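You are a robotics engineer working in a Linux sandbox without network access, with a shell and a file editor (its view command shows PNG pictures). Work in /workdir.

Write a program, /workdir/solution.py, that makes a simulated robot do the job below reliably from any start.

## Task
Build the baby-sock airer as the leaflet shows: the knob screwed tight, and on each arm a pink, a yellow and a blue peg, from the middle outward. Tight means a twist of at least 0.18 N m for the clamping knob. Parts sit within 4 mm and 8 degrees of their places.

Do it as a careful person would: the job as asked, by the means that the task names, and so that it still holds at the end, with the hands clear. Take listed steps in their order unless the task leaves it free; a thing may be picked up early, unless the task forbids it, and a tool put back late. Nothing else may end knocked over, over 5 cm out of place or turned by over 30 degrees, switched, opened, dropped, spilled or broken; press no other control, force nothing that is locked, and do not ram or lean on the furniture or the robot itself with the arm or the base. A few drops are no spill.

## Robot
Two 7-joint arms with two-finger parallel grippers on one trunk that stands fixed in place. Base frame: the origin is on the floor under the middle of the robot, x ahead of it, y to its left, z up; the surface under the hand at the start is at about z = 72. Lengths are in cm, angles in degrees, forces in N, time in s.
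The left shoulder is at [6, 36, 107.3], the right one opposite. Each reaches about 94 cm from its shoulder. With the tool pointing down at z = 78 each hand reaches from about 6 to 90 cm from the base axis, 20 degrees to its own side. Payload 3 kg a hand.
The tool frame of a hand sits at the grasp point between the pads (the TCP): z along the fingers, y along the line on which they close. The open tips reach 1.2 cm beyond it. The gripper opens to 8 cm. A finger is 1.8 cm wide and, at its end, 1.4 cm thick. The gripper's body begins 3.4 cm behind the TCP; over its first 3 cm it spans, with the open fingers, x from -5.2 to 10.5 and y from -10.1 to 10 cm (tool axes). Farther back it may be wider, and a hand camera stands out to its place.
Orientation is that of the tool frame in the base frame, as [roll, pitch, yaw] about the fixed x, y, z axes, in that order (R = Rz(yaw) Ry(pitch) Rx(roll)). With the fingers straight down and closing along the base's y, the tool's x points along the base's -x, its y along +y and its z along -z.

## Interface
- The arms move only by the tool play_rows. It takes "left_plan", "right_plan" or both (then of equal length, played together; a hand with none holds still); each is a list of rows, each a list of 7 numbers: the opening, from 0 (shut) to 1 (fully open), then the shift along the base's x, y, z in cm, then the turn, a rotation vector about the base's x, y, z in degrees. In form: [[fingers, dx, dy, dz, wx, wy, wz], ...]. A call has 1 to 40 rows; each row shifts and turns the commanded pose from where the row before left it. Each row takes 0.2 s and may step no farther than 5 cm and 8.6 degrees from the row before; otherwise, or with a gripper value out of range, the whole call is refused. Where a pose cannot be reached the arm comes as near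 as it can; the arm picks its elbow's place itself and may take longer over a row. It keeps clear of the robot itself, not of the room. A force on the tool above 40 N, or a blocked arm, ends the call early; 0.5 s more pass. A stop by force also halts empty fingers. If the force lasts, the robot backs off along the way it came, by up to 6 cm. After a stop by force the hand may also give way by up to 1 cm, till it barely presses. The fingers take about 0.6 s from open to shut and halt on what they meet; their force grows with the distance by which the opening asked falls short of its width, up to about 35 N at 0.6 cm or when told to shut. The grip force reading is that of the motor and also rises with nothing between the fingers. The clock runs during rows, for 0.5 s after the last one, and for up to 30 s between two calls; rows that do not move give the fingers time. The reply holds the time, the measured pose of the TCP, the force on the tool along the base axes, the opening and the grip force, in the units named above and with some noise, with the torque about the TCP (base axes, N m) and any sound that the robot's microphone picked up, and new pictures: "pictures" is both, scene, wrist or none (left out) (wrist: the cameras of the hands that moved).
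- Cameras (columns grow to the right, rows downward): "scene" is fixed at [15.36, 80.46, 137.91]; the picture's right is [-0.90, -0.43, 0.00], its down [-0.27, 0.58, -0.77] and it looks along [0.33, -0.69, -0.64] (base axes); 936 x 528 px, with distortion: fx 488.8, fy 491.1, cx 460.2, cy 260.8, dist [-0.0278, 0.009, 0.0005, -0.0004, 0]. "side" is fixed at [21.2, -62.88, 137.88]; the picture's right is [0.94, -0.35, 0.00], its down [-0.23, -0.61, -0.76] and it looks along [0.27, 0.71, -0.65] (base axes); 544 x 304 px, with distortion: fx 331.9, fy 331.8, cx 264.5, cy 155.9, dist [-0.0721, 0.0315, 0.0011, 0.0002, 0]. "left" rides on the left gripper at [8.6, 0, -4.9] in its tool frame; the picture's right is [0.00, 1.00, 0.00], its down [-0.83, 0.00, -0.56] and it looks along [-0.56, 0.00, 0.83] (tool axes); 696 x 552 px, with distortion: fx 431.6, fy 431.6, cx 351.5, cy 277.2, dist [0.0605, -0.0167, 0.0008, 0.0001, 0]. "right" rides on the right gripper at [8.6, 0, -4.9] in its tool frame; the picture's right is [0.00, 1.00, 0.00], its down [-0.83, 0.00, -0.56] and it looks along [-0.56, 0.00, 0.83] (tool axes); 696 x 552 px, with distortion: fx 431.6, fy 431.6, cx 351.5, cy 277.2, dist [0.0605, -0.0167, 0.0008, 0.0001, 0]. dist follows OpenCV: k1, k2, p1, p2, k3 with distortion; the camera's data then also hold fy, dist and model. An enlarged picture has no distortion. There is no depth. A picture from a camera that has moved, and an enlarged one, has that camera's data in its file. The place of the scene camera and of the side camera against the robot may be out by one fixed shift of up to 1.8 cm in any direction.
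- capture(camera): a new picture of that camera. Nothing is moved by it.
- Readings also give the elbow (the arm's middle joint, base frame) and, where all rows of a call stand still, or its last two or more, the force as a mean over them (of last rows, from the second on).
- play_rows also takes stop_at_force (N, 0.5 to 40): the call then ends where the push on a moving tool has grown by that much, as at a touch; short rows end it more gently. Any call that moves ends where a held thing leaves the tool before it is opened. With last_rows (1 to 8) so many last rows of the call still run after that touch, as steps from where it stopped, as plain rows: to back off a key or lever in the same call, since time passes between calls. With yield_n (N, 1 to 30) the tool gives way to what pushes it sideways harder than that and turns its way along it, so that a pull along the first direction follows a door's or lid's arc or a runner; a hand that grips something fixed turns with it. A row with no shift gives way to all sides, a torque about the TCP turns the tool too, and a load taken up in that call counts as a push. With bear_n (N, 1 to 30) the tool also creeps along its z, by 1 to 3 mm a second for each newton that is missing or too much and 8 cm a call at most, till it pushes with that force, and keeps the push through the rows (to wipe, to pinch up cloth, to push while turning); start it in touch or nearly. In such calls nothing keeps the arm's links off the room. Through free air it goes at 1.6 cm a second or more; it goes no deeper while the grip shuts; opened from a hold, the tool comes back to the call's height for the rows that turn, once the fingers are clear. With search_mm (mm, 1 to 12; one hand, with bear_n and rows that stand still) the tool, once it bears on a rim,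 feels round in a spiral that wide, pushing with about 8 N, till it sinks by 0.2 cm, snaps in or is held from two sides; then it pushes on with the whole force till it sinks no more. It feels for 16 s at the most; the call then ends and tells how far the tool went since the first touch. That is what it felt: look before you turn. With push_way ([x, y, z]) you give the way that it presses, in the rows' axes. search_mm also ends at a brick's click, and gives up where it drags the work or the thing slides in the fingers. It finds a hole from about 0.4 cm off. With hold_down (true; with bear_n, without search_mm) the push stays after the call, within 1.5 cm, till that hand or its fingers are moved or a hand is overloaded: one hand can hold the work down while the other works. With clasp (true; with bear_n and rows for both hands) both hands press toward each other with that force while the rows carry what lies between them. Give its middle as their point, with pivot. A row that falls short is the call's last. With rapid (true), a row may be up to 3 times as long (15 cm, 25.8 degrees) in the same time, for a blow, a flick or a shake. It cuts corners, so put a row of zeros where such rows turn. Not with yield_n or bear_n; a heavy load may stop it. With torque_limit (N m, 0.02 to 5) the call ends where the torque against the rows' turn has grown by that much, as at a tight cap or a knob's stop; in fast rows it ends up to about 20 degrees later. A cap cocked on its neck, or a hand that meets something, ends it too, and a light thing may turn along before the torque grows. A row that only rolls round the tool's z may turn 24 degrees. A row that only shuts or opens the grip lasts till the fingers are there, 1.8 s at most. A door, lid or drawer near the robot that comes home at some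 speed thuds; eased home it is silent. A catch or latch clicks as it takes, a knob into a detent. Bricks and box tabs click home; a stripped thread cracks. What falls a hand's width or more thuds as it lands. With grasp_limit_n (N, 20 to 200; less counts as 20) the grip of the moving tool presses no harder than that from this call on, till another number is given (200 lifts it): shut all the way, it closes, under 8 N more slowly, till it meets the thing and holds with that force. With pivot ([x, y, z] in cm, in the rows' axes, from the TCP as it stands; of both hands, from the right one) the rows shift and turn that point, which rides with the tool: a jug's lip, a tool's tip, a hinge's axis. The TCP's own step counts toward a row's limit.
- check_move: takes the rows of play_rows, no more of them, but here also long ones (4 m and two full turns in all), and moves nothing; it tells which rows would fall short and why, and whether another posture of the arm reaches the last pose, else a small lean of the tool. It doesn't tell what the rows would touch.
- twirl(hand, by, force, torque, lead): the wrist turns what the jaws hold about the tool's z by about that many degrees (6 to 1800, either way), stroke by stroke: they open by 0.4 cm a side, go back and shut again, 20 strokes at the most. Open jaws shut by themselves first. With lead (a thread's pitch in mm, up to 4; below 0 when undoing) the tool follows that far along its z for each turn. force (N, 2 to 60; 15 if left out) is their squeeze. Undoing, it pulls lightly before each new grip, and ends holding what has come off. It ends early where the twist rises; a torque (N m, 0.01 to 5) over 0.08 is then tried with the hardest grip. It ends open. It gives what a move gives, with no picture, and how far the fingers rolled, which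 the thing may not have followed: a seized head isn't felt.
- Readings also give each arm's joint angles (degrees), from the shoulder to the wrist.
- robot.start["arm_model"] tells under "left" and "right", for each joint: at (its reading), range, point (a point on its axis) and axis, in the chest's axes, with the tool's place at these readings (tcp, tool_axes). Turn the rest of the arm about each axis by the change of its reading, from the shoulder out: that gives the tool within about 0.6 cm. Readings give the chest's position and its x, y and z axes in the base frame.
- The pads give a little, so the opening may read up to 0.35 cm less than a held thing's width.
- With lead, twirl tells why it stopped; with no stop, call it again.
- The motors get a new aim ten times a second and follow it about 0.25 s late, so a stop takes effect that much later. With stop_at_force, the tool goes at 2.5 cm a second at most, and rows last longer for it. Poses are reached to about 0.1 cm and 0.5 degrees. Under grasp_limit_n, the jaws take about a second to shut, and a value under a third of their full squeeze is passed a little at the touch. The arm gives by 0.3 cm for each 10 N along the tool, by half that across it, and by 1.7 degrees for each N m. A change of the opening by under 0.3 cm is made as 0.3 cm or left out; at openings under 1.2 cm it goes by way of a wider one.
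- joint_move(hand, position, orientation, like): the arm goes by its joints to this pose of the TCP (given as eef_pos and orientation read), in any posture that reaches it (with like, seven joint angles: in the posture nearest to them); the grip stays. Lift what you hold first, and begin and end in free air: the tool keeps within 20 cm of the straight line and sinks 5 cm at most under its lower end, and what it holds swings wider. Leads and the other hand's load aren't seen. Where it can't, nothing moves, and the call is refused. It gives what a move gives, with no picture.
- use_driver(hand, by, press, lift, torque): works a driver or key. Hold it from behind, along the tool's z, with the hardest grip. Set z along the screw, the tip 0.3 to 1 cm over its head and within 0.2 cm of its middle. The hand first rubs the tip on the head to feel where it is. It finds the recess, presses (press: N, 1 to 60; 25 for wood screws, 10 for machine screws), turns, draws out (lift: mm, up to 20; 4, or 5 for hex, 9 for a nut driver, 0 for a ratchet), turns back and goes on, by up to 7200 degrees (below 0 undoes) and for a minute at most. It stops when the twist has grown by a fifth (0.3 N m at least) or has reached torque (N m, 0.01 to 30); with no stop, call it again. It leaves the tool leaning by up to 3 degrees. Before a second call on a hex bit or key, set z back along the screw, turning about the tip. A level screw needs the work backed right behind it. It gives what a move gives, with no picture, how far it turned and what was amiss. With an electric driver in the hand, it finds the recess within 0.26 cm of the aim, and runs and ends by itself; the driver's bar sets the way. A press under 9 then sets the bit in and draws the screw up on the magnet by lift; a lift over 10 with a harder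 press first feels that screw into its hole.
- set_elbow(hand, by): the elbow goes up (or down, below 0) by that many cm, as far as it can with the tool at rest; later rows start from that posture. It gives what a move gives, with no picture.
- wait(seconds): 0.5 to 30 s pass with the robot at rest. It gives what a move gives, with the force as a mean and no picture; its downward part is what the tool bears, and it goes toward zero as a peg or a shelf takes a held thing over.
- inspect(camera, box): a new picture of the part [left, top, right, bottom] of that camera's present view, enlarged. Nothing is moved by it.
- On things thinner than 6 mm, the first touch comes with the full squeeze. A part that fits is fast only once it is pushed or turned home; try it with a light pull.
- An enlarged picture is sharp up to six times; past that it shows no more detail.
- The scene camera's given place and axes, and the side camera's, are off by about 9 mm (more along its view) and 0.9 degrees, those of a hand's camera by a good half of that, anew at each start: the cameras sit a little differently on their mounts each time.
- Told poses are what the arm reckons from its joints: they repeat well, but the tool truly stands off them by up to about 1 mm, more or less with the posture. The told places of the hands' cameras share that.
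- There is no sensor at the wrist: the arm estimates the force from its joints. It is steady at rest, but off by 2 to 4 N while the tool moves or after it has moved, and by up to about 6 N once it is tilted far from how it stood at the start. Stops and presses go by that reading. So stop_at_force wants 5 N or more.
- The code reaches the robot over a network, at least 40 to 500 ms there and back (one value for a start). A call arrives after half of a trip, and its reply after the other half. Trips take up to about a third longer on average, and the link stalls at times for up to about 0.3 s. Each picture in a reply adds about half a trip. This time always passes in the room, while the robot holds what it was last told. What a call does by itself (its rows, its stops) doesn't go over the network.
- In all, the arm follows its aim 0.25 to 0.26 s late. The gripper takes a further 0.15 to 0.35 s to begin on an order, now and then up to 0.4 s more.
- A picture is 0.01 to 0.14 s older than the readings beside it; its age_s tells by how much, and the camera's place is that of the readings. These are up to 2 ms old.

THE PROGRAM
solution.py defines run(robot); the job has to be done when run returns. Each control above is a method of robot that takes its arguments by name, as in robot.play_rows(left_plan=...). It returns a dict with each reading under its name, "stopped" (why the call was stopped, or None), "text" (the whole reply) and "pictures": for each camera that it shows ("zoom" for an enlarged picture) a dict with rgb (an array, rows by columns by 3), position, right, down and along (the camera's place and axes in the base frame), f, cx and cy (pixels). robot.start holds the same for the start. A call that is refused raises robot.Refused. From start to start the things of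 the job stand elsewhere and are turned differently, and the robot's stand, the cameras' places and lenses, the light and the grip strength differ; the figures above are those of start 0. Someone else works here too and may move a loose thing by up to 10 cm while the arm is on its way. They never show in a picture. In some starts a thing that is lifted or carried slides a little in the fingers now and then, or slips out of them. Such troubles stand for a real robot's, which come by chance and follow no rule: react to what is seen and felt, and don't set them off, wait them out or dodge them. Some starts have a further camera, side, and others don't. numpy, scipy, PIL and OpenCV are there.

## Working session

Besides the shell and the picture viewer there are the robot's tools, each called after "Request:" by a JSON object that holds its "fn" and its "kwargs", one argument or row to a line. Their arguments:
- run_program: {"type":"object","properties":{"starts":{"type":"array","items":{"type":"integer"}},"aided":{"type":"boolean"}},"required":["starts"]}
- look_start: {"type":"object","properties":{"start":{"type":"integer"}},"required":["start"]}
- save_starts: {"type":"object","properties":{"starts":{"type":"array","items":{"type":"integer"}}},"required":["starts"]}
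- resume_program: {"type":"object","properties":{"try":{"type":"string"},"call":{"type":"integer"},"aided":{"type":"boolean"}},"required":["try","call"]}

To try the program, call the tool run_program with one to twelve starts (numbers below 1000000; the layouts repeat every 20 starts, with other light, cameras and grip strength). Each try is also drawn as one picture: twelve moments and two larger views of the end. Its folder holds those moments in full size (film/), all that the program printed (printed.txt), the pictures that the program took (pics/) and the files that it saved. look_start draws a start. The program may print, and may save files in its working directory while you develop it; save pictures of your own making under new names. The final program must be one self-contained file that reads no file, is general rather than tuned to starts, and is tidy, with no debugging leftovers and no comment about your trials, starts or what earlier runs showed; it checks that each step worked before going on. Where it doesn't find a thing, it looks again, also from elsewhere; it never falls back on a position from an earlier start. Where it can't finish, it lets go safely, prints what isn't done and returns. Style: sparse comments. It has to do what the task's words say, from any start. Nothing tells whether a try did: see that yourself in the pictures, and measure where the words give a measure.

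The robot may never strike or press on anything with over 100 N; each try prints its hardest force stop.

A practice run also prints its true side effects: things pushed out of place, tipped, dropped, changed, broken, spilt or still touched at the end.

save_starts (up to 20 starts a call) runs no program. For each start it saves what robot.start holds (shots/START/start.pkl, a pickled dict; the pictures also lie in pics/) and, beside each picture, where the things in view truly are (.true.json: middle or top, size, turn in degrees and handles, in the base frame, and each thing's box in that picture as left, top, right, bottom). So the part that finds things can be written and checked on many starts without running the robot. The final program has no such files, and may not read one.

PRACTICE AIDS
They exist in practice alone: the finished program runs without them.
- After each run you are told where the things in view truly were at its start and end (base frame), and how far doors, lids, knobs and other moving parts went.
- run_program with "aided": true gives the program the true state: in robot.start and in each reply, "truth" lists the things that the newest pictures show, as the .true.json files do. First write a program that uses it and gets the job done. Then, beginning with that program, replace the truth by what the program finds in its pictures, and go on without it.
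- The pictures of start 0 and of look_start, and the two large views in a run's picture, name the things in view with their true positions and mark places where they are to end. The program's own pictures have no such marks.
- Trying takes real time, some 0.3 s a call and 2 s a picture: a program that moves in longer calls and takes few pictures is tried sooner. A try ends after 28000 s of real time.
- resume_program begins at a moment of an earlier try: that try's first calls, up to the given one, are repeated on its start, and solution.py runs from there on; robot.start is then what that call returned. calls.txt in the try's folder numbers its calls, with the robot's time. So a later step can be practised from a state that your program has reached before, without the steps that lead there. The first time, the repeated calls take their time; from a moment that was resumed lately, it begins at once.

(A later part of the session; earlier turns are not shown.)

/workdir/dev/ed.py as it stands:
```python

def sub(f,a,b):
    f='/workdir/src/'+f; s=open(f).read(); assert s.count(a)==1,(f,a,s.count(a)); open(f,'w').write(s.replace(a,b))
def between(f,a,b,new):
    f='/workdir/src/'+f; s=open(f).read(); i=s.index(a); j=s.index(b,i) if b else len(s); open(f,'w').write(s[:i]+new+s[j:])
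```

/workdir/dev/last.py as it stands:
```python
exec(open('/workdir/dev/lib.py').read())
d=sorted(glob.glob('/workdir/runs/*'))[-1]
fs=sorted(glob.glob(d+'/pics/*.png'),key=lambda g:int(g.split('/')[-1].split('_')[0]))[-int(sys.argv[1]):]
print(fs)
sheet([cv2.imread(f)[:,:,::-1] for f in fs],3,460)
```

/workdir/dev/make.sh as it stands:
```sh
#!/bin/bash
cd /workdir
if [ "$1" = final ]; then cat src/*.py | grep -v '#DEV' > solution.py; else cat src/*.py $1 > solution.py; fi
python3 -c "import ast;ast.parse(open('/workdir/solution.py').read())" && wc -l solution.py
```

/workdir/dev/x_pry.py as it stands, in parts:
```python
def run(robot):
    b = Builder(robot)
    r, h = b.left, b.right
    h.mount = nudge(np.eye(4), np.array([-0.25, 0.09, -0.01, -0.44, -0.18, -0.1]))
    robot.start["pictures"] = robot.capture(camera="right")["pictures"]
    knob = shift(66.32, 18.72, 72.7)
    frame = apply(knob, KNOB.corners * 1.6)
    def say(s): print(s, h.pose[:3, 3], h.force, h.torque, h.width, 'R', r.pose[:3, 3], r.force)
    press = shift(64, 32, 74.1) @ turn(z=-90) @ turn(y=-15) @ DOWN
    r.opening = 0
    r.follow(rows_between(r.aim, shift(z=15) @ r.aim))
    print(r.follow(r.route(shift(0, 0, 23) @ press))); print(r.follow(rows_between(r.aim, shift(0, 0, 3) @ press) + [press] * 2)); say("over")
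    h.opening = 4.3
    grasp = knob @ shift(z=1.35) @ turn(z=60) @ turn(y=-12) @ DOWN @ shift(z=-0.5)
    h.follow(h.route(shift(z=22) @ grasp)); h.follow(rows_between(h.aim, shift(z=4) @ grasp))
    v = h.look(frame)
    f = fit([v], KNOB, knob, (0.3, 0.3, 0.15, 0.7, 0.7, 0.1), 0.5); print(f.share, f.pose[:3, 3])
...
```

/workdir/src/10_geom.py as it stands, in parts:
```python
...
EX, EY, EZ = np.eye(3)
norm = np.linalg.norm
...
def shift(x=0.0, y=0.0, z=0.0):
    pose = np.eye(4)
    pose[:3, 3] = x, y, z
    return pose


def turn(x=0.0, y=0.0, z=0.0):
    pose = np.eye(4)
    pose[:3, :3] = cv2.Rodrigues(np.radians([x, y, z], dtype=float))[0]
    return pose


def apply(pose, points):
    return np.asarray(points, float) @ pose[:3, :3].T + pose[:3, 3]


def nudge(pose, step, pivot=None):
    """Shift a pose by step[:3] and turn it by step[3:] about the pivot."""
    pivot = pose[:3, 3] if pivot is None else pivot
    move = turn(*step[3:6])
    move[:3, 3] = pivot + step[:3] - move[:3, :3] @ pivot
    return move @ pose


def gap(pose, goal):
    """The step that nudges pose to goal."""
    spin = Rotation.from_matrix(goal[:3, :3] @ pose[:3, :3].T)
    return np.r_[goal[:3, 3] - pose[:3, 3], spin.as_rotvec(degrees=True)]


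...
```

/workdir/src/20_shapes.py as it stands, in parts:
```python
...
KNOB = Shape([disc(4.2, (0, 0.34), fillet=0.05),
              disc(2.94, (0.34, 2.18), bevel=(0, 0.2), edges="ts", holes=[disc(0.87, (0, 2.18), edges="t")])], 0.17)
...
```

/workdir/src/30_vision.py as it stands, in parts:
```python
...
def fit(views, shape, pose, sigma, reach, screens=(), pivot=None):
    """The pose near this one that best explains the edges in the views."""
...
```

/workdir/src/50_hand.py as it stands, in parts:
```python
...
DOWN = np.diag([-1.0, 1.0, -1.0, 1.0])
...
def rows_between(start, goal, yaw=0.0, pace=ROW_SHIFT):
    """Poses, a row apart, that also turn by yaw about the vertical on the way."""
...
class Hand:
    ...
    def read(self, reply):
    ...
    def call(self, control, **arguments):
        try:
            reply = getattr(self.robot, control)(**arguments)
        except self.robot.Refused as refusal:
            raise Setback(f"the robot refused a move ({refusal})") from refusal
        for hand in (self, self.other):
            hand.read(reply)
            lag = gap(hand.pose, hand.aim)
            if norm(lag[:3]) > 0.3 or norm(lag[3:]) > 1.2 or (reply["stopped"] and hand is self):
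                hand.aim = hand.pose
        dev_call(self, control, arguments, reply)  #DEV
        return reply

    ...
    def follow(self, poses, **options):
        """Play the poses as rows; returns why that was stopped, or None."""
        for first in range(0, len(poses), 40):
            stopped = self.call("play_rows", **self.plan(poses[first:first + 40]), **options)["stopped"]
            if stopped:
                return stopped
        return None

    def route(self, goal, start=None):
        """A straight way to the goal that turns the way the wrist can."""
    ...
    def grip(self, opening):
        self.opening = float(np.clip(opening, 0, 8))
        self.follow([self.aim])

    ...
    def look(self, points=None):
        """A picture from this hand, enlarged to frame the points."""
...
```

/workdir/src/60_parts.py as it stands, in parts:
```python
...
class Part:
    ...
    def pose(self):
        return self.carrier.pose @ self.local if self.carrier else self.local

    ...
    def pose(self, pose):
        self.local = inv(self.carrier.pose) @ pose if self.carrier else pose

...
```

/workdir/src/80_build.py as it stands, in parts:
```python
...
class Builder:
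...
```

View /tmp/m.png

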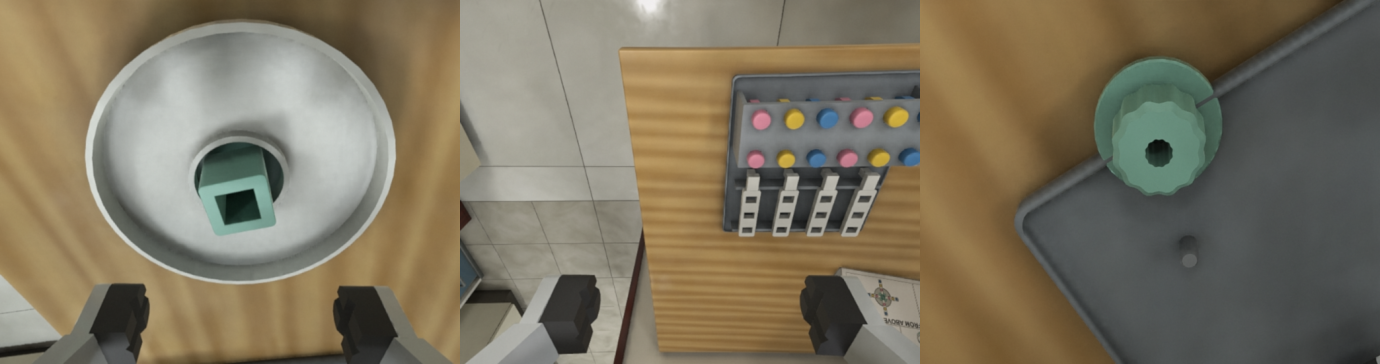

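```bash
cd /workdir && cat runs/017_start44/log.txt | cut -c1-250; tail -5 runs/017_start44/calls.txt; grep -l refused runs/*/log.txt
```

```text
[1 78]     . play_ l 4 [59.22  5.68 97.55] F [ 1.1  0.6 -0.6] w 0.0 q [ 15  17  16 111  -6  53 -68]  
[2 80]     . play_ l 6 [63.94 31.97 97.08] F [0.7 0.2 0.9] w 0.0 q [  -8   13    9  118   17   50 -100]  
[3 82]     . play_ l 7 [63.98 32.01 74.14] F [ 0.5 -0.9  0.4] w 0.0 q [  -7   40    9  116   21   26 -109]  
[4 86]     . play_ r 16 [65.86 17.66 96.82] F [ 0.4 -0.2  1.1] w 4.28 q [ 33  49  14  64  -8  57 -15]  {'right hand out of reach, approached as far as the arm can': 'row 16 (row 16: the arm would meet the other arm; short by 1.0 cm and 1.0 degrees)'}
[5 87]     . play_ r 4 [65.95 17.63 96.77] F [ 0.3 -0.3  0.6] w 4.28 q [ 33  49  14  64  -8  57 -15]  {'right hand out of reach, approached as far as the arm can': 'row 1 (row 1: the arm would meet the other arm; short by 4.6 cm and 0.0 degrees)'}
[7 88]     . play_ r 40 [65.94 17.63 96.63] F [ 0.2 -0.8  0.3] w 4.28 q [ 33  49  14  64  -8  57 -15]  {'right hand out of reach, approached as far as the arm can': 'row 1 (row 1: the arm would meet the other arm; short by 0.4 cm and 0.0 degrees)'}
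26 82.1 s play_rows
27 85.9 s play_rows
28 86.7 s play_rows
29 87.0 s inspect
30 88.0 s play_rows
```

```bash
cd /workdir && python3 - <<'E'
exec(open('dev/ed.py').read())
sub('50_hand.py','''        except self.robot.Refused as refusal:
            raise''','''        except self.robot.Refused as refusal:
            self.aim, self.other.aim = self.pose, self.other.pose
            raise''')
sub('50_hand.py','''        for first in range(0, len(poses), 40):
            stopped =''','''        for first in range(0, len(poses), 40):
            if first and norm(gap(self.aim, poses[first - 1])) > 2:
                return "out of reach"
            stopped =''')
s=open('dev/x_pry.py').read()
s=s.replace("shift(64, 32, 74.1) @ turn(z=-90) @ turn(y=-15)","shift(64, 31, 74.5) @ turn(z=90) @ turn(y=45)")
open('dev/x_pry.py','w').write(s)
E
dev/make.sh dev/x_pry.py
```

```text
1923 solution.py
```

Request:
{"fn": "resume_program", "kwargs": {
  "try": "012_start44",
  "call": 22
}}

```text
start 44: the program ran to its end; ended at 110 s after 28 calls; force stops 1, the hardest at 40 N; side effects: airer tray a is still touched; airer knob is still touched; picture: runs/018_start44/film.png
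truly, at the start (base frame, cm): weighted airer foot middle [59.2, 5.7, 74.3], turned -177.0 degrees; drip dish middle [63.0, 35.0, 73.4], turned -90.0 degrees; square mast middle [49.1, 23.0, 80.8], turned -90.0 degrees; square hub middle [49.5, 30.5, 73.6], turned 53.0 degrees; airer arm middle [62.2, -22.6, 74.4], turned 1.0 degrees; pink hanging peg middle [45.1, -29.8, 76.4], turned -89.0 degrees; yellow hanging peg middle [50.6, -25.7, 76.4], turned -89.0 degrees; blue hanging peg middle [45.0, -21.8, 76.4], turned -89.0 degrees; airer arm middle [62.2, -28.6, 74.4], turned 1.0 degrees; pink hanging peg middle [45.2, -41.8, 76.4], turned -89.0 degrees; yellow hanging peg middle [50.7, -37.7, 76.4], turned -89.0 degrees; blue hanging peg middle [45.1, -33.8, 76.4], turned -89.0 degrees; airer arm middle [62.3, -34.6, 74.4], turned 1.0 degrees; pink hanging peg middle [50.7, -29.7, 76.4], turned -89.0 degrees; yellow hanging peg middle [45.0, -25.8, 76.4], turned -89.0 degrees; blue hanging peg middle [50.6, -21.7, 76.4], turned -89.0 degrees
truly, at the end (base frame, cm): weighted airer foot middle [59.2, 5.7, 74.3], turned -177.0 degrees; drip dish middle [59.3, 5.8, 74.5], turned -131.0 degrees; square mast middle [49.1, 23.5, 81.7], turned -91.0 degrees; square hub middle [49.6, 30.7, 74.2], turned 52.0 degrees; airer arm middle [62.2, -22.6, 74.4], turned 1.0 degrees; pink hanging peg middle [45.1, -29.8, 76.4], turned -89.0 degrees; yellow hanging peg middle [50.6, -25.7, 76.4], turned -89.0 degrees; blue hanging peg middle [45.0, -21.8, 76.4], turned -89.0 degrees; airer arm middle [62.2, -28.6, 74.4], turned 1.0 degrees; pink hanging peg middle [45.2, -41.8, 76.4], turned -89.0 degrees; yellow hanging peg middle [50.7, -37.7, 76.4], turned -89.0 degrees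; blue hanging peg middle [45.1, -33.8, 76.4], turned -89.0 degrees; airer arm middle [62.3, -34.6, 74.4], turned 1.0 degrees; pink hanging peg middle [50.7, -29.7, 76.4], turned -89.0 degrees; yellow hanging peg middle [45.0, -25.8, 76.4], turned -89.0 degrees; blue hanging peg middle [50.6, -21.7, 76.4], turned -89.0 degrees
None
None
over [ 40.   -49.93 107.96] [0.1 0.3 0. ] [ 0.   -0.05 -0.07] 6.97 R [64.03 30.95 74.54] [0.  0.2 1.1]
0.8723404255319149 [66.28 18.77 72.8 ]
held [66.22 18.63 74.68] [1.3 1.1 1. ] [-0.02  0.08  0.14] 2.82 R [64.05 30.9  74.53] [-0.4 -0.9  1.4]
stopped in row 3 (left hand): the force on the tool passed its limit at 40 N (the readings are from after the stop); the commanded pose is now the measured one
pressed [66.22 18.6  74.68] [0.4 0.4 1.4] [-0.05  0.15  0.18] 2.82 R [64.04 30.39 74.01] [-1.7  0.6  2.7]
None
0.2 [66.19 18.59 74.72] [ 0.8  0.5 -2.4] [-0.02  0.12  0.14] 2.82 R [64.07 30.41 74.03] [-0.2 -0.4  1.7]
None
0.4 [66.18 18.57 74.89] [ 0.4  0.  -4. ] [-0.01  0.06  0.23] 2.82 R [64.07 30.4  74.1 ] [-0.8 -0.9  3.6]
None
0.7 [66.18 18.58 75.14] [ 1.7  0.8 -5.3] [0.02 0.12 0.05] 2.82 R [64.07 30.4  74.24] [-1.4 -2.2  4.1]
None
1.0 [66.19 18.6  75.35] [ 2.9  2.2 -9.8] [-0.02  0.09  0.01] 2.82 R [64.08 30.41 74.36] [-3.8 -1.1 10.9]
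None
8 [66.22 18.58 75.42] [ 3.3  0.8 -8.1] [-0.23  0.16 -0.38] 2.73 R [64.11 30.43 74.36] [-2.7 -0.7  9.9]
None
16 [66.32 18.55 75.47] [ 6.  -0.9 -8.1] [-0.19  0.17 -0.55] 2.82 R [64.18 30.5  74.37] [-1.9  0.  10. ]
None
8 [66.29 18.59 75.45] [ 3.  -0.2 -7.7] [-0.11  0.09  0.12] 2.73 R [64.17 30.48 74.33] [-1.5 -0.6  8.9]
None
0 [66.17 18.62 75.48] [-0.3  0.9 -7.8] [-0.11  0.03  0.5 ] 2.79 R [64.15 30.45 74.32] [-2.  -0.7  9.4]
None
-8 [66.17 18.63 75.53] [-0.1  2.7 -7.7] [-0.07  0.16  0.37] 2.88 R [64.13 30.42 74.33] [-1.8 -0.7  8.9]
None
-16 [66.19 18.64 75.49] [ 0.3  0.1 -6.5] [-0.04  0.13  0.27] 2.91 R [64.15 30.43 74.25] [-0.5 -0.9  7.4]
None
-8 [66.22 18.64 75.48] [ 1.8  1.7 -6.4] [-0.09  0.13 -0.21] 2.88 R [64.16 30.44 74.22] [ 0.  -0.5  6.9]
None
0 [66.23 18.65 75.46] [ 1.7  2.2 -5.9] [-0.17  0.16  0.06] 2.82 R [64.16 30.44 74.19] [ 0.1 -0.7  6.1]
lift [66.15 18.65 76.2 ] [  4.3   3.5 -12. ] [-0.15  0.17 -0.07] 2.79 R [64.11 30.39 74.59] [-5.7 -0.6 15.9]
```

```bash
cd /workdir && python3 dev/last.py 6; head -12 runs/018*/log.txt | cut -c1-250
```

```text
['/workdir/runs/018_start44/pics/038_zoom.png', '/workdir/runs/018_start44/pics/048_zoom.png', '/workdir/runs/018_start44/pics/051_zoom.png', '/workdir/runs/018_start44/pics/057_zoom.png', '/workdir/runs/018_start44/pics/061_zoom.png', '/workdir/runs/018_start44/pics/062_scene.png']
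[1 78]     . play_ l 4 [59.25  5.68 97.55] F [ 0.9  0.8 -0.4] w 0.0 q [ 15  17  16 111  -6  52 -68]  
[2 84]     . play_ l 24 [64.   30.91 97.47] F [-0.3 -0.3  1.2] w 0.0 q [  1  17  -8 114  52  68  53]  
[3 86]     . play_ l 7 [64.03 30.95 74.54] F [0.  0.2 1.1] w 0.0 q [  0  44  -5 108  64  56  34]  
[4 90]     . play_ r 16 [66.28 18.54 96.66] F [0.6 0.8 1.1] w 4.28 q [ 34  52  13  59  -8  59 -15]  
[5 91]     . play_ r 4 [66.23 18.53 78.55] F [2.2 0.8 1.3] w 4.28 q [ 35  68  12  58  -9  44 -16]  
[7 94]     . play_ r 8 [66.22 18.62 74.67] F [1.4 0.7 1.2] w 4.28 q [ 35  73  11  53  -9  43 -16]  
[8 95]     . play_ r 1 [66.22 18.63 74.68] F [1.3 1.1 1. ] w 2.82 q [ 35  73  11  53  -9  43 -16]  
[9 96]     . play_ l 8 [64.04 30.39 74.01] F [-1.7  0.6  2.7] w 0.99 q [  0  45  -5 108  65  55  34] stopped in row 3 (left hand): the force on the tool passed its limit at 40  
[10 97]     . play_ r 2 [66.19 18.59 74.72] F [ 0.8  0.5 -2.4] w 2.82 q [ 35  73  12  53 -10  43 -16]  
[11 98]     . play_ r 2 [66.18 18.57 74.89] F [ 0.4  0.  -4. ] w 2.82 q [ 35  73  12  54 -10  43 -16]  
[12 99]     . play_ r 2 [66.18 18.58 75.14] F [ 1.7  0.8 -5.3] w 2.82 q [ 35  72  11  54 -10  43 -16]  
[13 100]     . play_ r 2 [66.19 18.6  75.35] F [ 2.9  2.2 -9.8] w 2.82 q [ 35  72  12  54 -10  44 -16]  
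```

View /tmp/m.png

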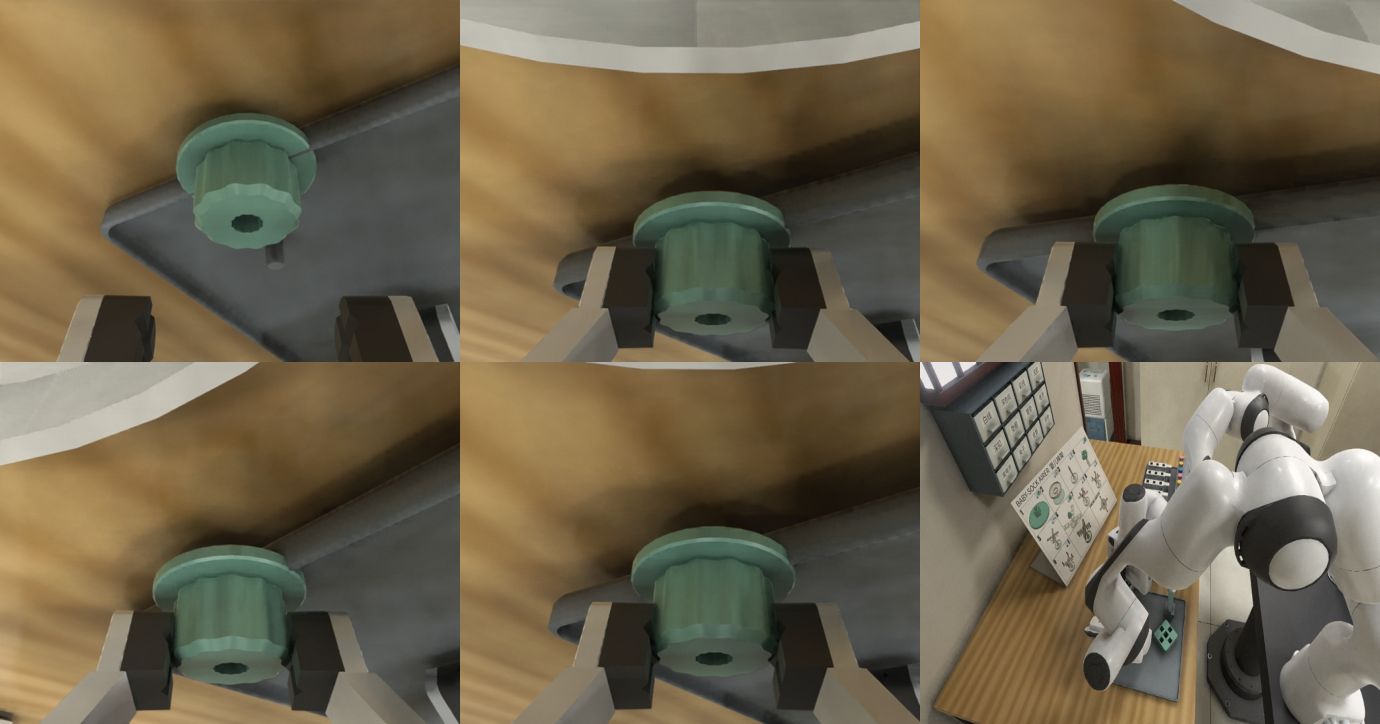

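```bash
cd /workdir && cat > dev/x_pry.py <<'E'

def run(robot):
    b = Builder(robot)
    h = b.left
    h.mount = nudge(np.eye(4), np.array([-0.23, -0.13, 0.03, -0.04, -0.53, -0.31]))
    robot.start["pictures"] = robot.capture(camera="left")["pictures"]
    knob = shift(66.32, 18.75, 72.75)
    frame = apply(knob, KNOB.corners * 1.3)
    def say(s): print(s, h.pose[:3, 3], h.force, h.torque, h.width)
    def see():
        f = fit([h.look(frame)], KNOB, knob, (0.3, 0.3, 0.2, 5, 5, 0.1), 0.5); print('   see', round(f.share, 2), gap(knob, f.pose))
    grasp = knob @ shift(z=1.7) @ DOWN
    h.opening = 4.3
    h.follow(rows_between(h.aim, shift(z=14) @ grasp) + rows_between(shift(z=14) @ grasp, shift(z=4) @ grasp))
    h.follow(rows_between(h.aim, grasp, pace=0.5), stop_at_force=8)
    see()
    h.grip(3.25)
    h.follow(rows_between(h.aim, shift(z=-0.5) @ grasp, pace=0.1), stop_at_force=6); say('touch')
    h.grip(0)
    start = shift(z=-0.6) @ h.aim
    h.follow(rows_between(h.aim, start, pace=0.15)); say('press')
    pivot = np.array([66.32, 18.75, 72.3])
    for i, a in enumerate((-4, -8, -12, 6, -12, 6, -12, 0)):
        s = h.follow(rows_between(h.aim, nudge(start, np.r_[0, 0, 0, a, 0, 0], pivot), pace=0.1)); say((a, s and s[:60]))
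        if i in (2, 3, 6): see()
    h.follow([shift(z=z) @ h.aim for z in (0.3, 0.8, 1.3, 1.8, 2.2)]); say('lift')
    h.look()
E
dev/make.sh dev/x_pry.py
```

```text
1918 solution.py
```

Request:
{"fn": "resume_program", "kwargs": {
  "try": "012_start44",
  "call": 22
}}

```text
start 44: the program ran to its end; ended at 107 s after 21 calls; force stops 4, the hardest at 44 N; side effects: airer knob is still touched; picture: runs/019_start44/film.png
truly, at the start (base frame, cm): weighted airer foot middle [59.2, 5.7, 74.3], turned -177.0 degrees; drip dish middle [63.0, 35.0, 73.4], turned -90.0 degrees; square mast middle [49.1, 23.0, 80.8], turned -90.0 degrees; square hub middle [49.5, 30.5, 73.6], turned 53.0 degrees; airer arm middle [62.2, -22.6, 74.4], turned 1.0 degrees; pink hanging peg middle [45.1, -29.8, 76.4], turned -89.0 degrees; yellow hanging peg middle [50.6, -25.7, 76.4], turned -89.0 degrees; blue hanging peg middle [45.0, -21.8, 76.4], turned -89.0 degrees; airer arm middle [62.2, -28.6, 74.4], turned 1.0 degrees; pink hanging peg middle [45.2, -41.8, 76.4], turned -89.0 degrees; yellow hanging peg middle [50.7, -37.7, 76.4], turned -89.0 degrees; blue hanging peg middle [45.1, -33.8, 76.4], turned -89.0 degrees; airer arm middle [62.3, -34.6, 74.4], turned 1.0 degrees; pink hanging peg middle [50.7, -29.7, 76.4], turned -89.0 degrees; yellow hanging peg middle [45.0, -25.8, 76.4], turned -89.0 degrees; blue hanging peg middle [50.6, -21.7, 76.4], turned -89.0 degrees
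truly, at the end (base frame, cm): weighted airer foot middle [59.2, 5.7, 74.3], turned -177.0 degrees; drip dish middle [59.3, 5.8, 74.5], turned -131.0 degrees; square mast middle [48.8, 23.3, 81.7], turned -90.0 degrees; square hub middle [49.4, 30.6, 74.2], turned 52.0 degrees; airer arm middle [62.2, -22.6, 74.4], turned 1.0 degrees; pink hanging peg middle [45.1, -29.8, 76.4], turned -89.0 degrees; yellow hanging peg middle [50.6, -25.7, 76.4], turned -89.0 degrees; blue hanging peg middle [45.0, -21.8, 76.4], turned -89.0 degrees; airer arm middle [62.2, -28.6, 74.4], turned 1.0 degrees; pink hanging peg middle [45.2, -41.8, 76.4], turned -89.0 degrees; yellow hanging peg middle [50.7, -37.7, 76.4], turned -89.0 degrees; blue hanging peg middle [45.1, -33.8, 76.4], turned -89.0 degrees; airer arm middle [62.3, -34.6, 74.4], turned 1.0 degrees; pink hanging peg middle [50.7, -29.7, 76.4], turned -89.0 degrees; yellow hanging peg middle [45.0, -25.8, 76.4], turned -89.0 degrees; blue hanging peg middle [50.6, -21.7, 76.4], turned -89.0 degrees
   see 0.89 [-0.04 -0.01  0.04 -0.06  0.36  0.  ]
touch [66.3  18.71 74.34] [-0.7  0.5  0.9] [-0.19  0.02  0.18] 3.25
press [66.32 18.71 74.35] [-6.6  2.1 13.5] [-0.13  0.1   0.15] 2.94
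(-4, None) [66.36 18.78 74.33] [-12.6   3.5  26.4] [ 0.19 -0.05  0.2 ] 2.94
(-8, 'stopped in row 7 (left hand): the force on the tool passed i') [66.37 18.83 74.4 ] [-7.7  2.9 16. ] [0.23 0.02 0.04] 2.94
(-12, 'stopped in row 3 (left hand): the force on the tool passed i') [66.39 18.88 74.4 ] [-0.4 -0.8  1.5] [ 0.18 -0.07  0.13] 2.94
   see 0.91 [ 0.05  0.03  0.04 -4.52  0.32  0.  ]
(6, None) [66.41 18.67 74.39] [-3.7  4.3 11.1] [-0.37 -0.04  0.25] 2.94
   see 0.89 [ 0.05  0.05  0.05  3.71  0.21 -0.  ]
(-12, 'stopped in row 8 (left hand): the force on the tool passed i') [66.46 18.9  74.41] [ 0.5 -2.5 -0.2] [0.34 0.07 0.2 ] 2.94
(6, None) [66.52 18.65 74.37] [-2.3  3.7 13.8] [-0.39  0.1   0.05] 2.94
(-12, 'stopped in row 8 (left hand): the force on the tool passed i') [66.51 18.92 74.41] [-5.7  0.6  4.2] [ 0.38 -0.02 -0.08] 2.94
   see 0.89 [ 0.07  0.08  0.04 -4.34  0.16  0.  ]
(0, None) [66.56 18.77 74.37] [-3.8  5.2 13.1] [-0.02  0.   -0.28] 2.94
lift [66.29 18.7  75.85] [ 0.1  0.8 -5. ] [-0.19 -0.21 -0.12] 2.94
```

```bash
cd /workdir && python3 dev/last.py 5 >/dev/null
```

```text
(no output)
```

View /tmp/m.png

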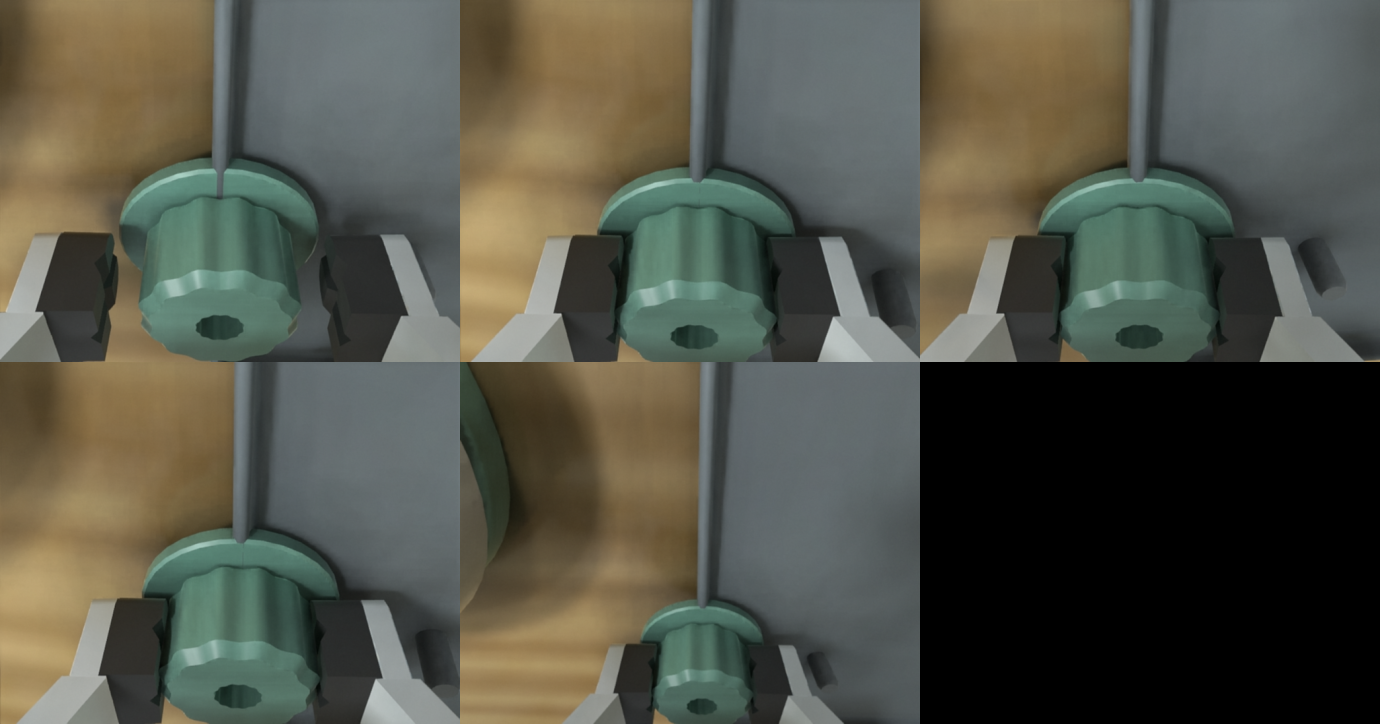

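```bash
cd /workdir && python3 - <<'E'
s=open('dev/x_pry.py').read()
s=s[:s.index("    start = shift(z=-0.6)")]+'''    start = shift(z=0.5) @ h.aim
    h.follow(rows_between(h.aim, start, pace=0.2)); say('pull')
    pivot = np.array([66.32, 18.75, 73.4])
    for i in range(4):
        s = h.follow([nudge(start, np.r_[0, 0, 0, a, 0, 0], pivot) for a in (-4, -10, -10, -3, 5, 5) * 6 + (0,)]); say((i, s and s[:60]))
        see()
    h.follow([shift(z=z) @ h.aim for z in (0.3, 0.8, 1.3)]); say('lift')
    h.look()
'''
open('dev/x_pry.py','w').write(s)
E
dev/make.sh dev/x_pry.py
```

```text
1918 solution.py
```

Request:
{"fn": "resume_program", "kwargs": {
  "try": "012_start44",
  "call": 22
}}

```text
start 44: the program crashed; ended at 88 s after 9 calls; force stops 0; side effects: airer knob is still touched; picture: runs/020_start44/film.png
truly, at the start (base frame, cm): weighted airer foot middle [59.2, 5.7, 74.3], turned -177.0 degrees; drip dish middle [63.0, 35.0, 73.4], turned -90.0 degrees; square mast middle [49.1, 23.0, 80.8], turned -90.0 degrees; square hub middle [49.5, 30.5, 73.6], turned 53.0 degrees; airer arm middle [62.2, -22.6, 74.4], turned 1.0 degrees; pink hanging peg middle [45.1, -29.8, 76.4], turned -89.0 degrees; yellow hanging peg middle [50.6, -25.7, 76.4], turned -89.0 degrees; blue hanging peg middle [45.0, -21.8, 76.4], turned -89.0 degrees; airer arm middle [62.2, -28.6, 74.4], turned 1.0 degrees; pink hanging peg middle [45.2, -41.8, 76.4], turned -89.0 degrees; yellow hanging peg middle [50.7, -37.7, 76.4], turned -89.0 degrees; blue hanging peg middle [45.1, -33.8, 76.4], turned -89.0 degrees; airer arm middle [62.3, -34.6, 74.4], turned 1.0 degrees; pink hanging peg middle [50.7, -29.7, 76.4], turned -89.0 degrees; yellow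 hanging peg middle [45.0, -25.8, 76.4], turned -89.0 degrees; blue hanging peg middle [50.6, -21.7, 76.4], turned -89.0 degrees
truly, at the end (base frame, cm): weighted airer foot middle [59.2, 5.7, 74.3], turned -177.0 degrees; drip dish middle [59.3, 5.8, 74.5], turned -131.0 degrees; square mast middle [49.1, 23.2, 81.2], turned -90.0 degrees; square hub middle [49.5, 30.5, 73.8], turned 53.0 degrees; airer arm middle [62.2, -22.6, 74.4], turned 1.0 degrees; pink hanging peg middle [45.1, -29.8, 76.4], turned -89.0 degrees; yellow hanging peg middle [50.6, -25.7, 76.4], turned -89.0 degrees; blue hanging peg middle [45.0, -21.8, 76.4], turned -89.0 degrees; airer arm middle [62.2, -28.6, 74.4], turned 1.0 degrees; pink hanging peg middle [45.2, -41.8, 76.4], turned -89.0 degrees; yellow hanging peg middle [50.7, -37.7, 76.4], turned -89.0 degrees; blue hanging peg middle [45.1, -33.8, 76.4], turned -89.0 degrees; airer arm middle [62.3, -34.6, 74.4], turned 1.0 degrees; pink hanging peg middle [50.7, -29.7, 76.4], turned -89.0 degrees; yellow hanging peg middle [45.0, -25.8, 76.4], turned -89.0 degrees; blue hanging peg middle [50.6, -21.7, 76.4], turned -89.0 degrees
   see 0.89 [-0.04 -0.01  0.04 -0.06  0.36  0.  ]
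touch [66.3  18.71 74.34] [-0.7  0.5  0.9] [-0.19  0.02  0.18] 3.25
pull [66.25 18.68 74.71] [-0.8  0.  -3. ] [-0.23 -0.03  0.12] 2.94
Traceback (most recent call last):
  File "solution.py", line 727, in call
    reply = getattr(self.robot, control)(**arguments)
Refused: row 7 steps farther than a row can; nothing moved

The above exception was the direct cause of the following exception:

Traceback (most recent call last):
  File "solution.py", line 1915, in run
    s = h.follow([nudge(start, np.r_[0, 0, 0, a, 0, 0], pivot) for a in (-4, -10, -10, -3, 5, 5) * 6 + (0,)]); say((i, s and s[:60]))
  File "solution.py", line 751, in follow
    stopped = self.call("play_rows", **self.plan(poses[first:first + 40]), **options)["stopped"]
              ~~~~~~~~~^^^^^^^^^^^^^^^^^^^^^^^^^^^^^^^^^^^^^^^^^^^^^^^^^^^^^^^^^^^^^^
  File "solution.py", line 730, in call
    raise Setback(f"the robot refused a move ({refusal})") from refusal
<run_path>.Setback: the robot refused a move (row 7 steps farther than a row can; nothing moved)
```

```bash
cd /workdir && python3 dev/last.py 6 >/dev/null
```

```text
(no output)
```

View /tmp/m.png

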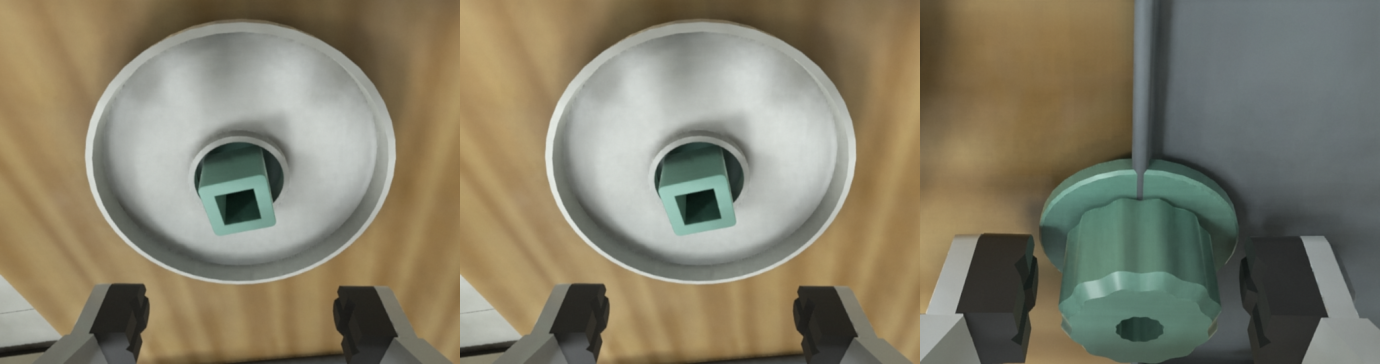

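```bash
cd /workdir && sed -i 's/(-4, -10, -10, -3, 5, 5)/(-2.5, -10, -10, -2.5, 5, 5)/' dev/x_pry.py && dev/make.sh dev/x_pry.py
```

```text
1918 solution.py
```

Request:
{"fn": "resume_program", "kwargs": {
  "try": "012_start44",
  "call": 22
}}

```text
start 44: the program ran to its end; ended at 122 s after 18 calls; force stops 0; side effects: airer knob is still touched; picture: runs/021_start44/film.png
truly, at the start (base frame, cm): weighted airer foot middle [59.2, 5.7, 74.3], turned -177.0 degrees; drip dish middle [63.0, 35.0, 73.4], turned -90.0 degrees; square mast middle [49.1, 23.0, 80.8], turned -90.0 degrees; square hub middle [49.5, 30.5, 73.6], turned 53.0 degrees; airer arm middle [62.2, -22.6, 74.4], turned 1.0 degrees; pink hanging peg middle [45.1, -29.8, 76.4], turned -89.0 degrees; yellow hanging peg middle [50.6, -25.7, 76.4], turned -89.0 degrees; blue hanging peg middle [45.0, -21.8, 76.4], turned -89.0 degrees; airer arm middle [62.2, -28.6, 74.4], turned 1.0 degrees; pink hanging peg middle [45.2, -41.8, 76.4], turned -89.0 degrees; yellow hanging peg middle [50.7, -37.7, 76.4], turned -89.0 degrees; blue hanging peg middle [45.1, -33.8, 76.4], turned -89.0 degrees; airer arm middle [62.3, -34.6, 74.4], turned 1.0 degrees; pink hanging peg middle [50.7, -29.7, 76.4], turned -89.0 degrees; yellow hanging peg middle [45.0, -25.8, 76.4], turned -89.0 degrees; blue hanging peg middle [50.6, -21.7, 76.4], turned -89.0 degrees
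truly, at the end (base frame, cm): weighted airer foot middle [59.2, 5.7, 74.3], turned -177.0 degrees; drip dish middle [59.3, 5.8, 74.5], turned -131.0 degrees; square mast middle [50.3, 25.6, 81.9], turned -98.0 degrees; square hub middle [51.1, 36.6, 74.1], turned 51.0 degrees; airer arm middle [62.2, -22.6, 74.4], turned 1.0 degrees; pink hanging peg middle [45.1, -29.8, 76.4], turned -89.0 degrees; yellow hanging peg middle [50.6, -25.7, 76.4], turned -89.0 degrees; blue hanging peg middle [45.0, -21.8, 76.4], turned -89.0 degrees; airer arm middle [62.2, -28.6, 74.4], turned 1.0 degrees; pink hanging peg middle [45.2, -41.8, 76.4], turned -89.0 degrees; yellow hanging peg middle [50.7, -37.7, 76.4], turned -89.0 degrees; blue hanging peg middle [45.1, -33.8, 76.4], turned -89.0 degrees; airer arm middle [62.3, -34.6, 74.4], turned 1.0 degrees; pink hanging peg middle [50.7, -29.7, 76.4], turned -89.0 degrees; yellow hanging peg middle [45.0, -25.8, 76.4], turned -89.0 degrees; blue hanging peg middle [50.6, -21.7, 76.4], turned -89.0 degrees
   see 0.89 [-0.04 -0.01  0.04 -0.06  0.36  0.  ]
touch [66.3  18.71 74.34] [-0.8  0.3  1.3] [-0.17  0.01  0.2 ] 3.25
pull [66.24 18.67 74.65] [-0.4  0.1 -3.2] [-0.23 -0.05  0.03] 2.94
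(0, None) [66.3  18.7  74.83] [-3.3 -0.2  0.5] [ 0.   -0.15  0.11] 2.94
   see 0.9 [ 0.08  0.    0.05  0.33  0.1  -0.  ]
(1, None) [66.33 18.68 74.78] [ 0.3 -0.5 -3. ] [ 0.01 -0.13  0.1 ] 2.94
   see 0.88 [ 0.21 -0.06  0.1  -1.6   0.07  0.  ]
(2, None) [66.33 18.74 74.81] [ 0.9  0.1 -3.6] [-0.01  0.05  0.01] 2.91
   see 0.55 [ 0.23 -0.02  0.14 -2.   -6.18 -0.  ]
(3, None) [66.3  18.7  74.84] [-0.6  1.4 -1.5] [-0.02  0.06  0.06] 2.91
   see 0.44 [ 0.14  0.16 -0.06  2.18  2.31  0.  ]
lift [66.21 18.73 76.12] [-1.6  2.  -4.7] [ 0.   -0.05 -0.16] 2.91
```

```bash
cd /workdir && python3 dev/last.py 3 >/dev/null
```

```text
(no output)
```

View /tmp/m.png

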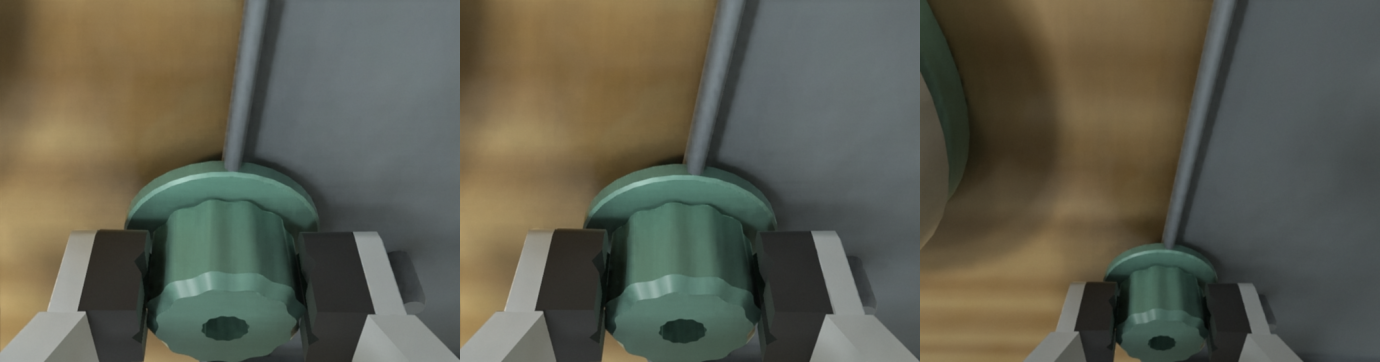

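```bash
cd /workdir && cat > dev/x_pry.py <<'E'

def run(robot):
    b = Builder(robot)
    r, h = b.left, b.right
    h.mount = nudge(np.eye(4), np.array([-0.25, 0.09, -0.01, -0.44, -0.18, -0.1]))
    robot.start["pictures"] = robot.capture(camera="right")["pictures"]
    knob = shift(66.32, 18.72, 72.75)
    frame = apply(knob, KNOB.corners * 1.3)
    def say(s): print(s, h.pose[:3, 3], h.force, h.torque, h.width, 'R', r.pose[2, 3], r.force)
    press = shift(64, 31, 74.6) @ turn(z=90) @ turn(y=45) @ DOWN
    r.opening = 4
    r.follow(rows_between(r.aim, shift(z=15) @ r.aim))
    r.follow(r.route(shift(0, 0, 23) @ press)); r.follow(rows_between(r.aim, shift(0, 0, 3) @ press) + [press] * 2)
    r.follow(rows_between(r.aim, shift(z=-1.5) @ press, pace=0.1), stop_at_force=10); say("pressed")
    h.opening = 4.3
    grasp = knob @ shift(z=1.35) @ turn(y=-12) @ DOWN @ shift(z=-0.5)
    h.follow(h.route(shift(z=22) @ grasp)); h.follow(rows_between(h.aim, shift(z=4) @ grasp))
    v = h.look(frame)
    f = fit([v], KNOB, knob, (0.3, 0.3, 0.15, 0.7, 0.7, 0.1), 0.5); print(f.share, f.pose[:3, 3])
    grasp = shift(*(f.pose[:3, 3] - knob[:3, 3])) @ grasp; knob = f.pose
    h.opening = 3.5
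    h.follow(rows_between(h.aim, grasp, pace=0.5) + rows_between(grasp, shift(z=-0.5) @ grasp, pace=0.1), stop_at_force=5)
    h.grip(0); say("held")
    start = shift(z=1.0) @ h.aim
    h.follow(rows_between(h.aim, start, pace=0.25)); say('pull')
    pivot = knob[:3, 3] + 1.1 * EZ
    for i in range(4):
        s = h.follow([nudge(start, np.r_[0, 0, 0, a, 0, 0], pivot) for a in (-4, -8, -8, 0, 8, 8, 4) * 3 + (0,)]); say((i, s and s[:60]))
        h.look(frame)
    h.follow([shift(z=z) @ h.aim for z in (0.3, 0.6, 0.9)]); say("lift")
    h.look()
E
dev/make.sh dev/x_pry.py
```

```text
1922 solution.py
```

Request:
{"fn": "resume_program", "kwargs": {
  "try": "012_start44",
  "call": 22
}}

```text
start 44: the program ran to its end; ended at 114 s after 21 calls; force stops 2, the hardest at 40 N; side effects: none; picture: runs/022_start44/film.png
truly, at the start (base frame, cm): weighted airer foot middle [59.2, 5.7, 74.3], turned -177.0 degrees; drip dish middle [63.0, 35.0, 73.4], turned -90.0 degrees; square mast middle [49.1, 23.0, 80.8], turned -90.0 degrees; square hub middle [49.5, 30.5, 73.6], turned 53.0 degrees; airer arm middle [62.2, -22.6, 74.4], turned 1.0 degrees; pink hanging peg middle [45.1, -29.8, 76.4], turned -89.0 degrees; yellow hanging peg middle [50.6, -25.7, 76.4], turned -89.0 degrees; blue hanging peg middle [45.0, -21.8, 76.4], turned -89.0 degrees; airer arm middle [62.2, -28.6, 74.4], turned 1.0 degrees; pink hanging peg middle [45.2, -41.8, 76.4], turned -89.0 degrees; yellow hanging peg middle [50.7, -37.7, 76.4], turned -89.0 degrees; blue hanging peg middle [45.1, -33.8, 76.4], turned -89.0 degrees; airer arm middle [62.3, -34.6, 74.4], turned 1.0 degrees; pink hanging peg middle [50.7, -29.7, 76.4], turned -89.0 degrees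; yellow hanging peg middle [45.0, -25.8, 76.4], turned -89.0 degrees; blue hanging peg middle [50.6, -21.7, 76.4], turned -89.0 degrees
truly, at the end (base frame, cm): weighted airer foot middle [59.2, 5.7, 74.3], turned -177.0 degrees; drip dish middle [59.3, 5.8, 74.5], turned -131.0 degrees; square mast middle [49.1, 23.0, 80.8], turned -90.0 degrees; square hub middle [49.5, 30.5, 73.6], turned 53.0 degrees; airer arm middle [62.2, -22.6, 74.4], turned 1.0 degrees; pink hanging peg middle [45.1, -29.8, 76.4], turned -89.0 degrees; yellow hanging peg middle [50.6, -25.7, 76.4], turned -89.0 degrees; blue hanging peg middle [45.0, -21.8, 76.4], turned -89.0 degrees; airer arm middle [62.2, -28.6, 74.4], turned 1.0 degrees; pink hanging peg middle [45.2, -41.8, 76.4], turned -89.0 degrees; yellow hanging peg middle [50.7, -37.7, 76.4], turned -89.0 degrees; blue hanging peg middle [45.1, -33.8, 76.4], turned -89.0 degrees; airer arm middle [62.3, -34.6, 74.4], turned 1.0 degrees; pink hanging peg middle [50.7, -29.7, 76.4], turned -89.0 degrees; yellow hanging peg middle [45.0, -25.8, 76.4], turned -89.0 degrees; blue hanging peg middle [50.6, -21.7, 76.4], turned -89.0 degrees
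pressed [ 40.   -49.93 107.96] [-0.1  0.9 -0.5] [-0.22 -0.05 -0.12] 6.97 R 74.01 [-0.4  0.   1.4]
0.7794117647058824 [66.21 18.88 72.8 ]
held [66.27 18.67 83.13] [-0.4 -1.9  2. ] [0.44 0.18 0.09] 0.0 R 74.02 [0.5 0.6 0.5]
pull [66.27 18.66 84.1 ] [ 0.  -0.4 -0.6] [ 0.12  0.08 -0.06] 0.0 R 74.03 [ 0.4 -0.5  1.1]
(0, None) [66.34 19.83 84.33] [ 0.9 -3.1  3.6] [ 0.69  0.05 -0.06] 0.0 R 74.02 [0.4 0.  1. ]
(1, 'stopped in row 10 (right hand): the force on the tool passed') [66.27 19.08 83.81] [ 0.2 -0.8  1.2] [ 0.11 -0.1   0.1 ] 0.15 R 74.0 [-0.5  0.1  2.5]
(2, None) [66.39 18.31 84.17] [ 0.6 -0.4  0. ] [ 0.   -0.03 -0.04] 0.0 R 74.0 [0.6 0.2 1.6]
(3, None) [66.31 18.4  84.11] [-0.1 -0.1  0.5] [-0.12 -0.01  0.05] 0.0 R 74.0 [-0.4 -0.2  3.2]
lift [66.28 18.46 85.03] [-1.2  0.5  0.8] [-0.16 -0.08 -0.29] 0.0 R 74.02 [ 0.  -0.4  0.6]
```

```bash
cd /workdir && python3 dev/last.py 5 >/dev/null
```

```text
(no output)
```

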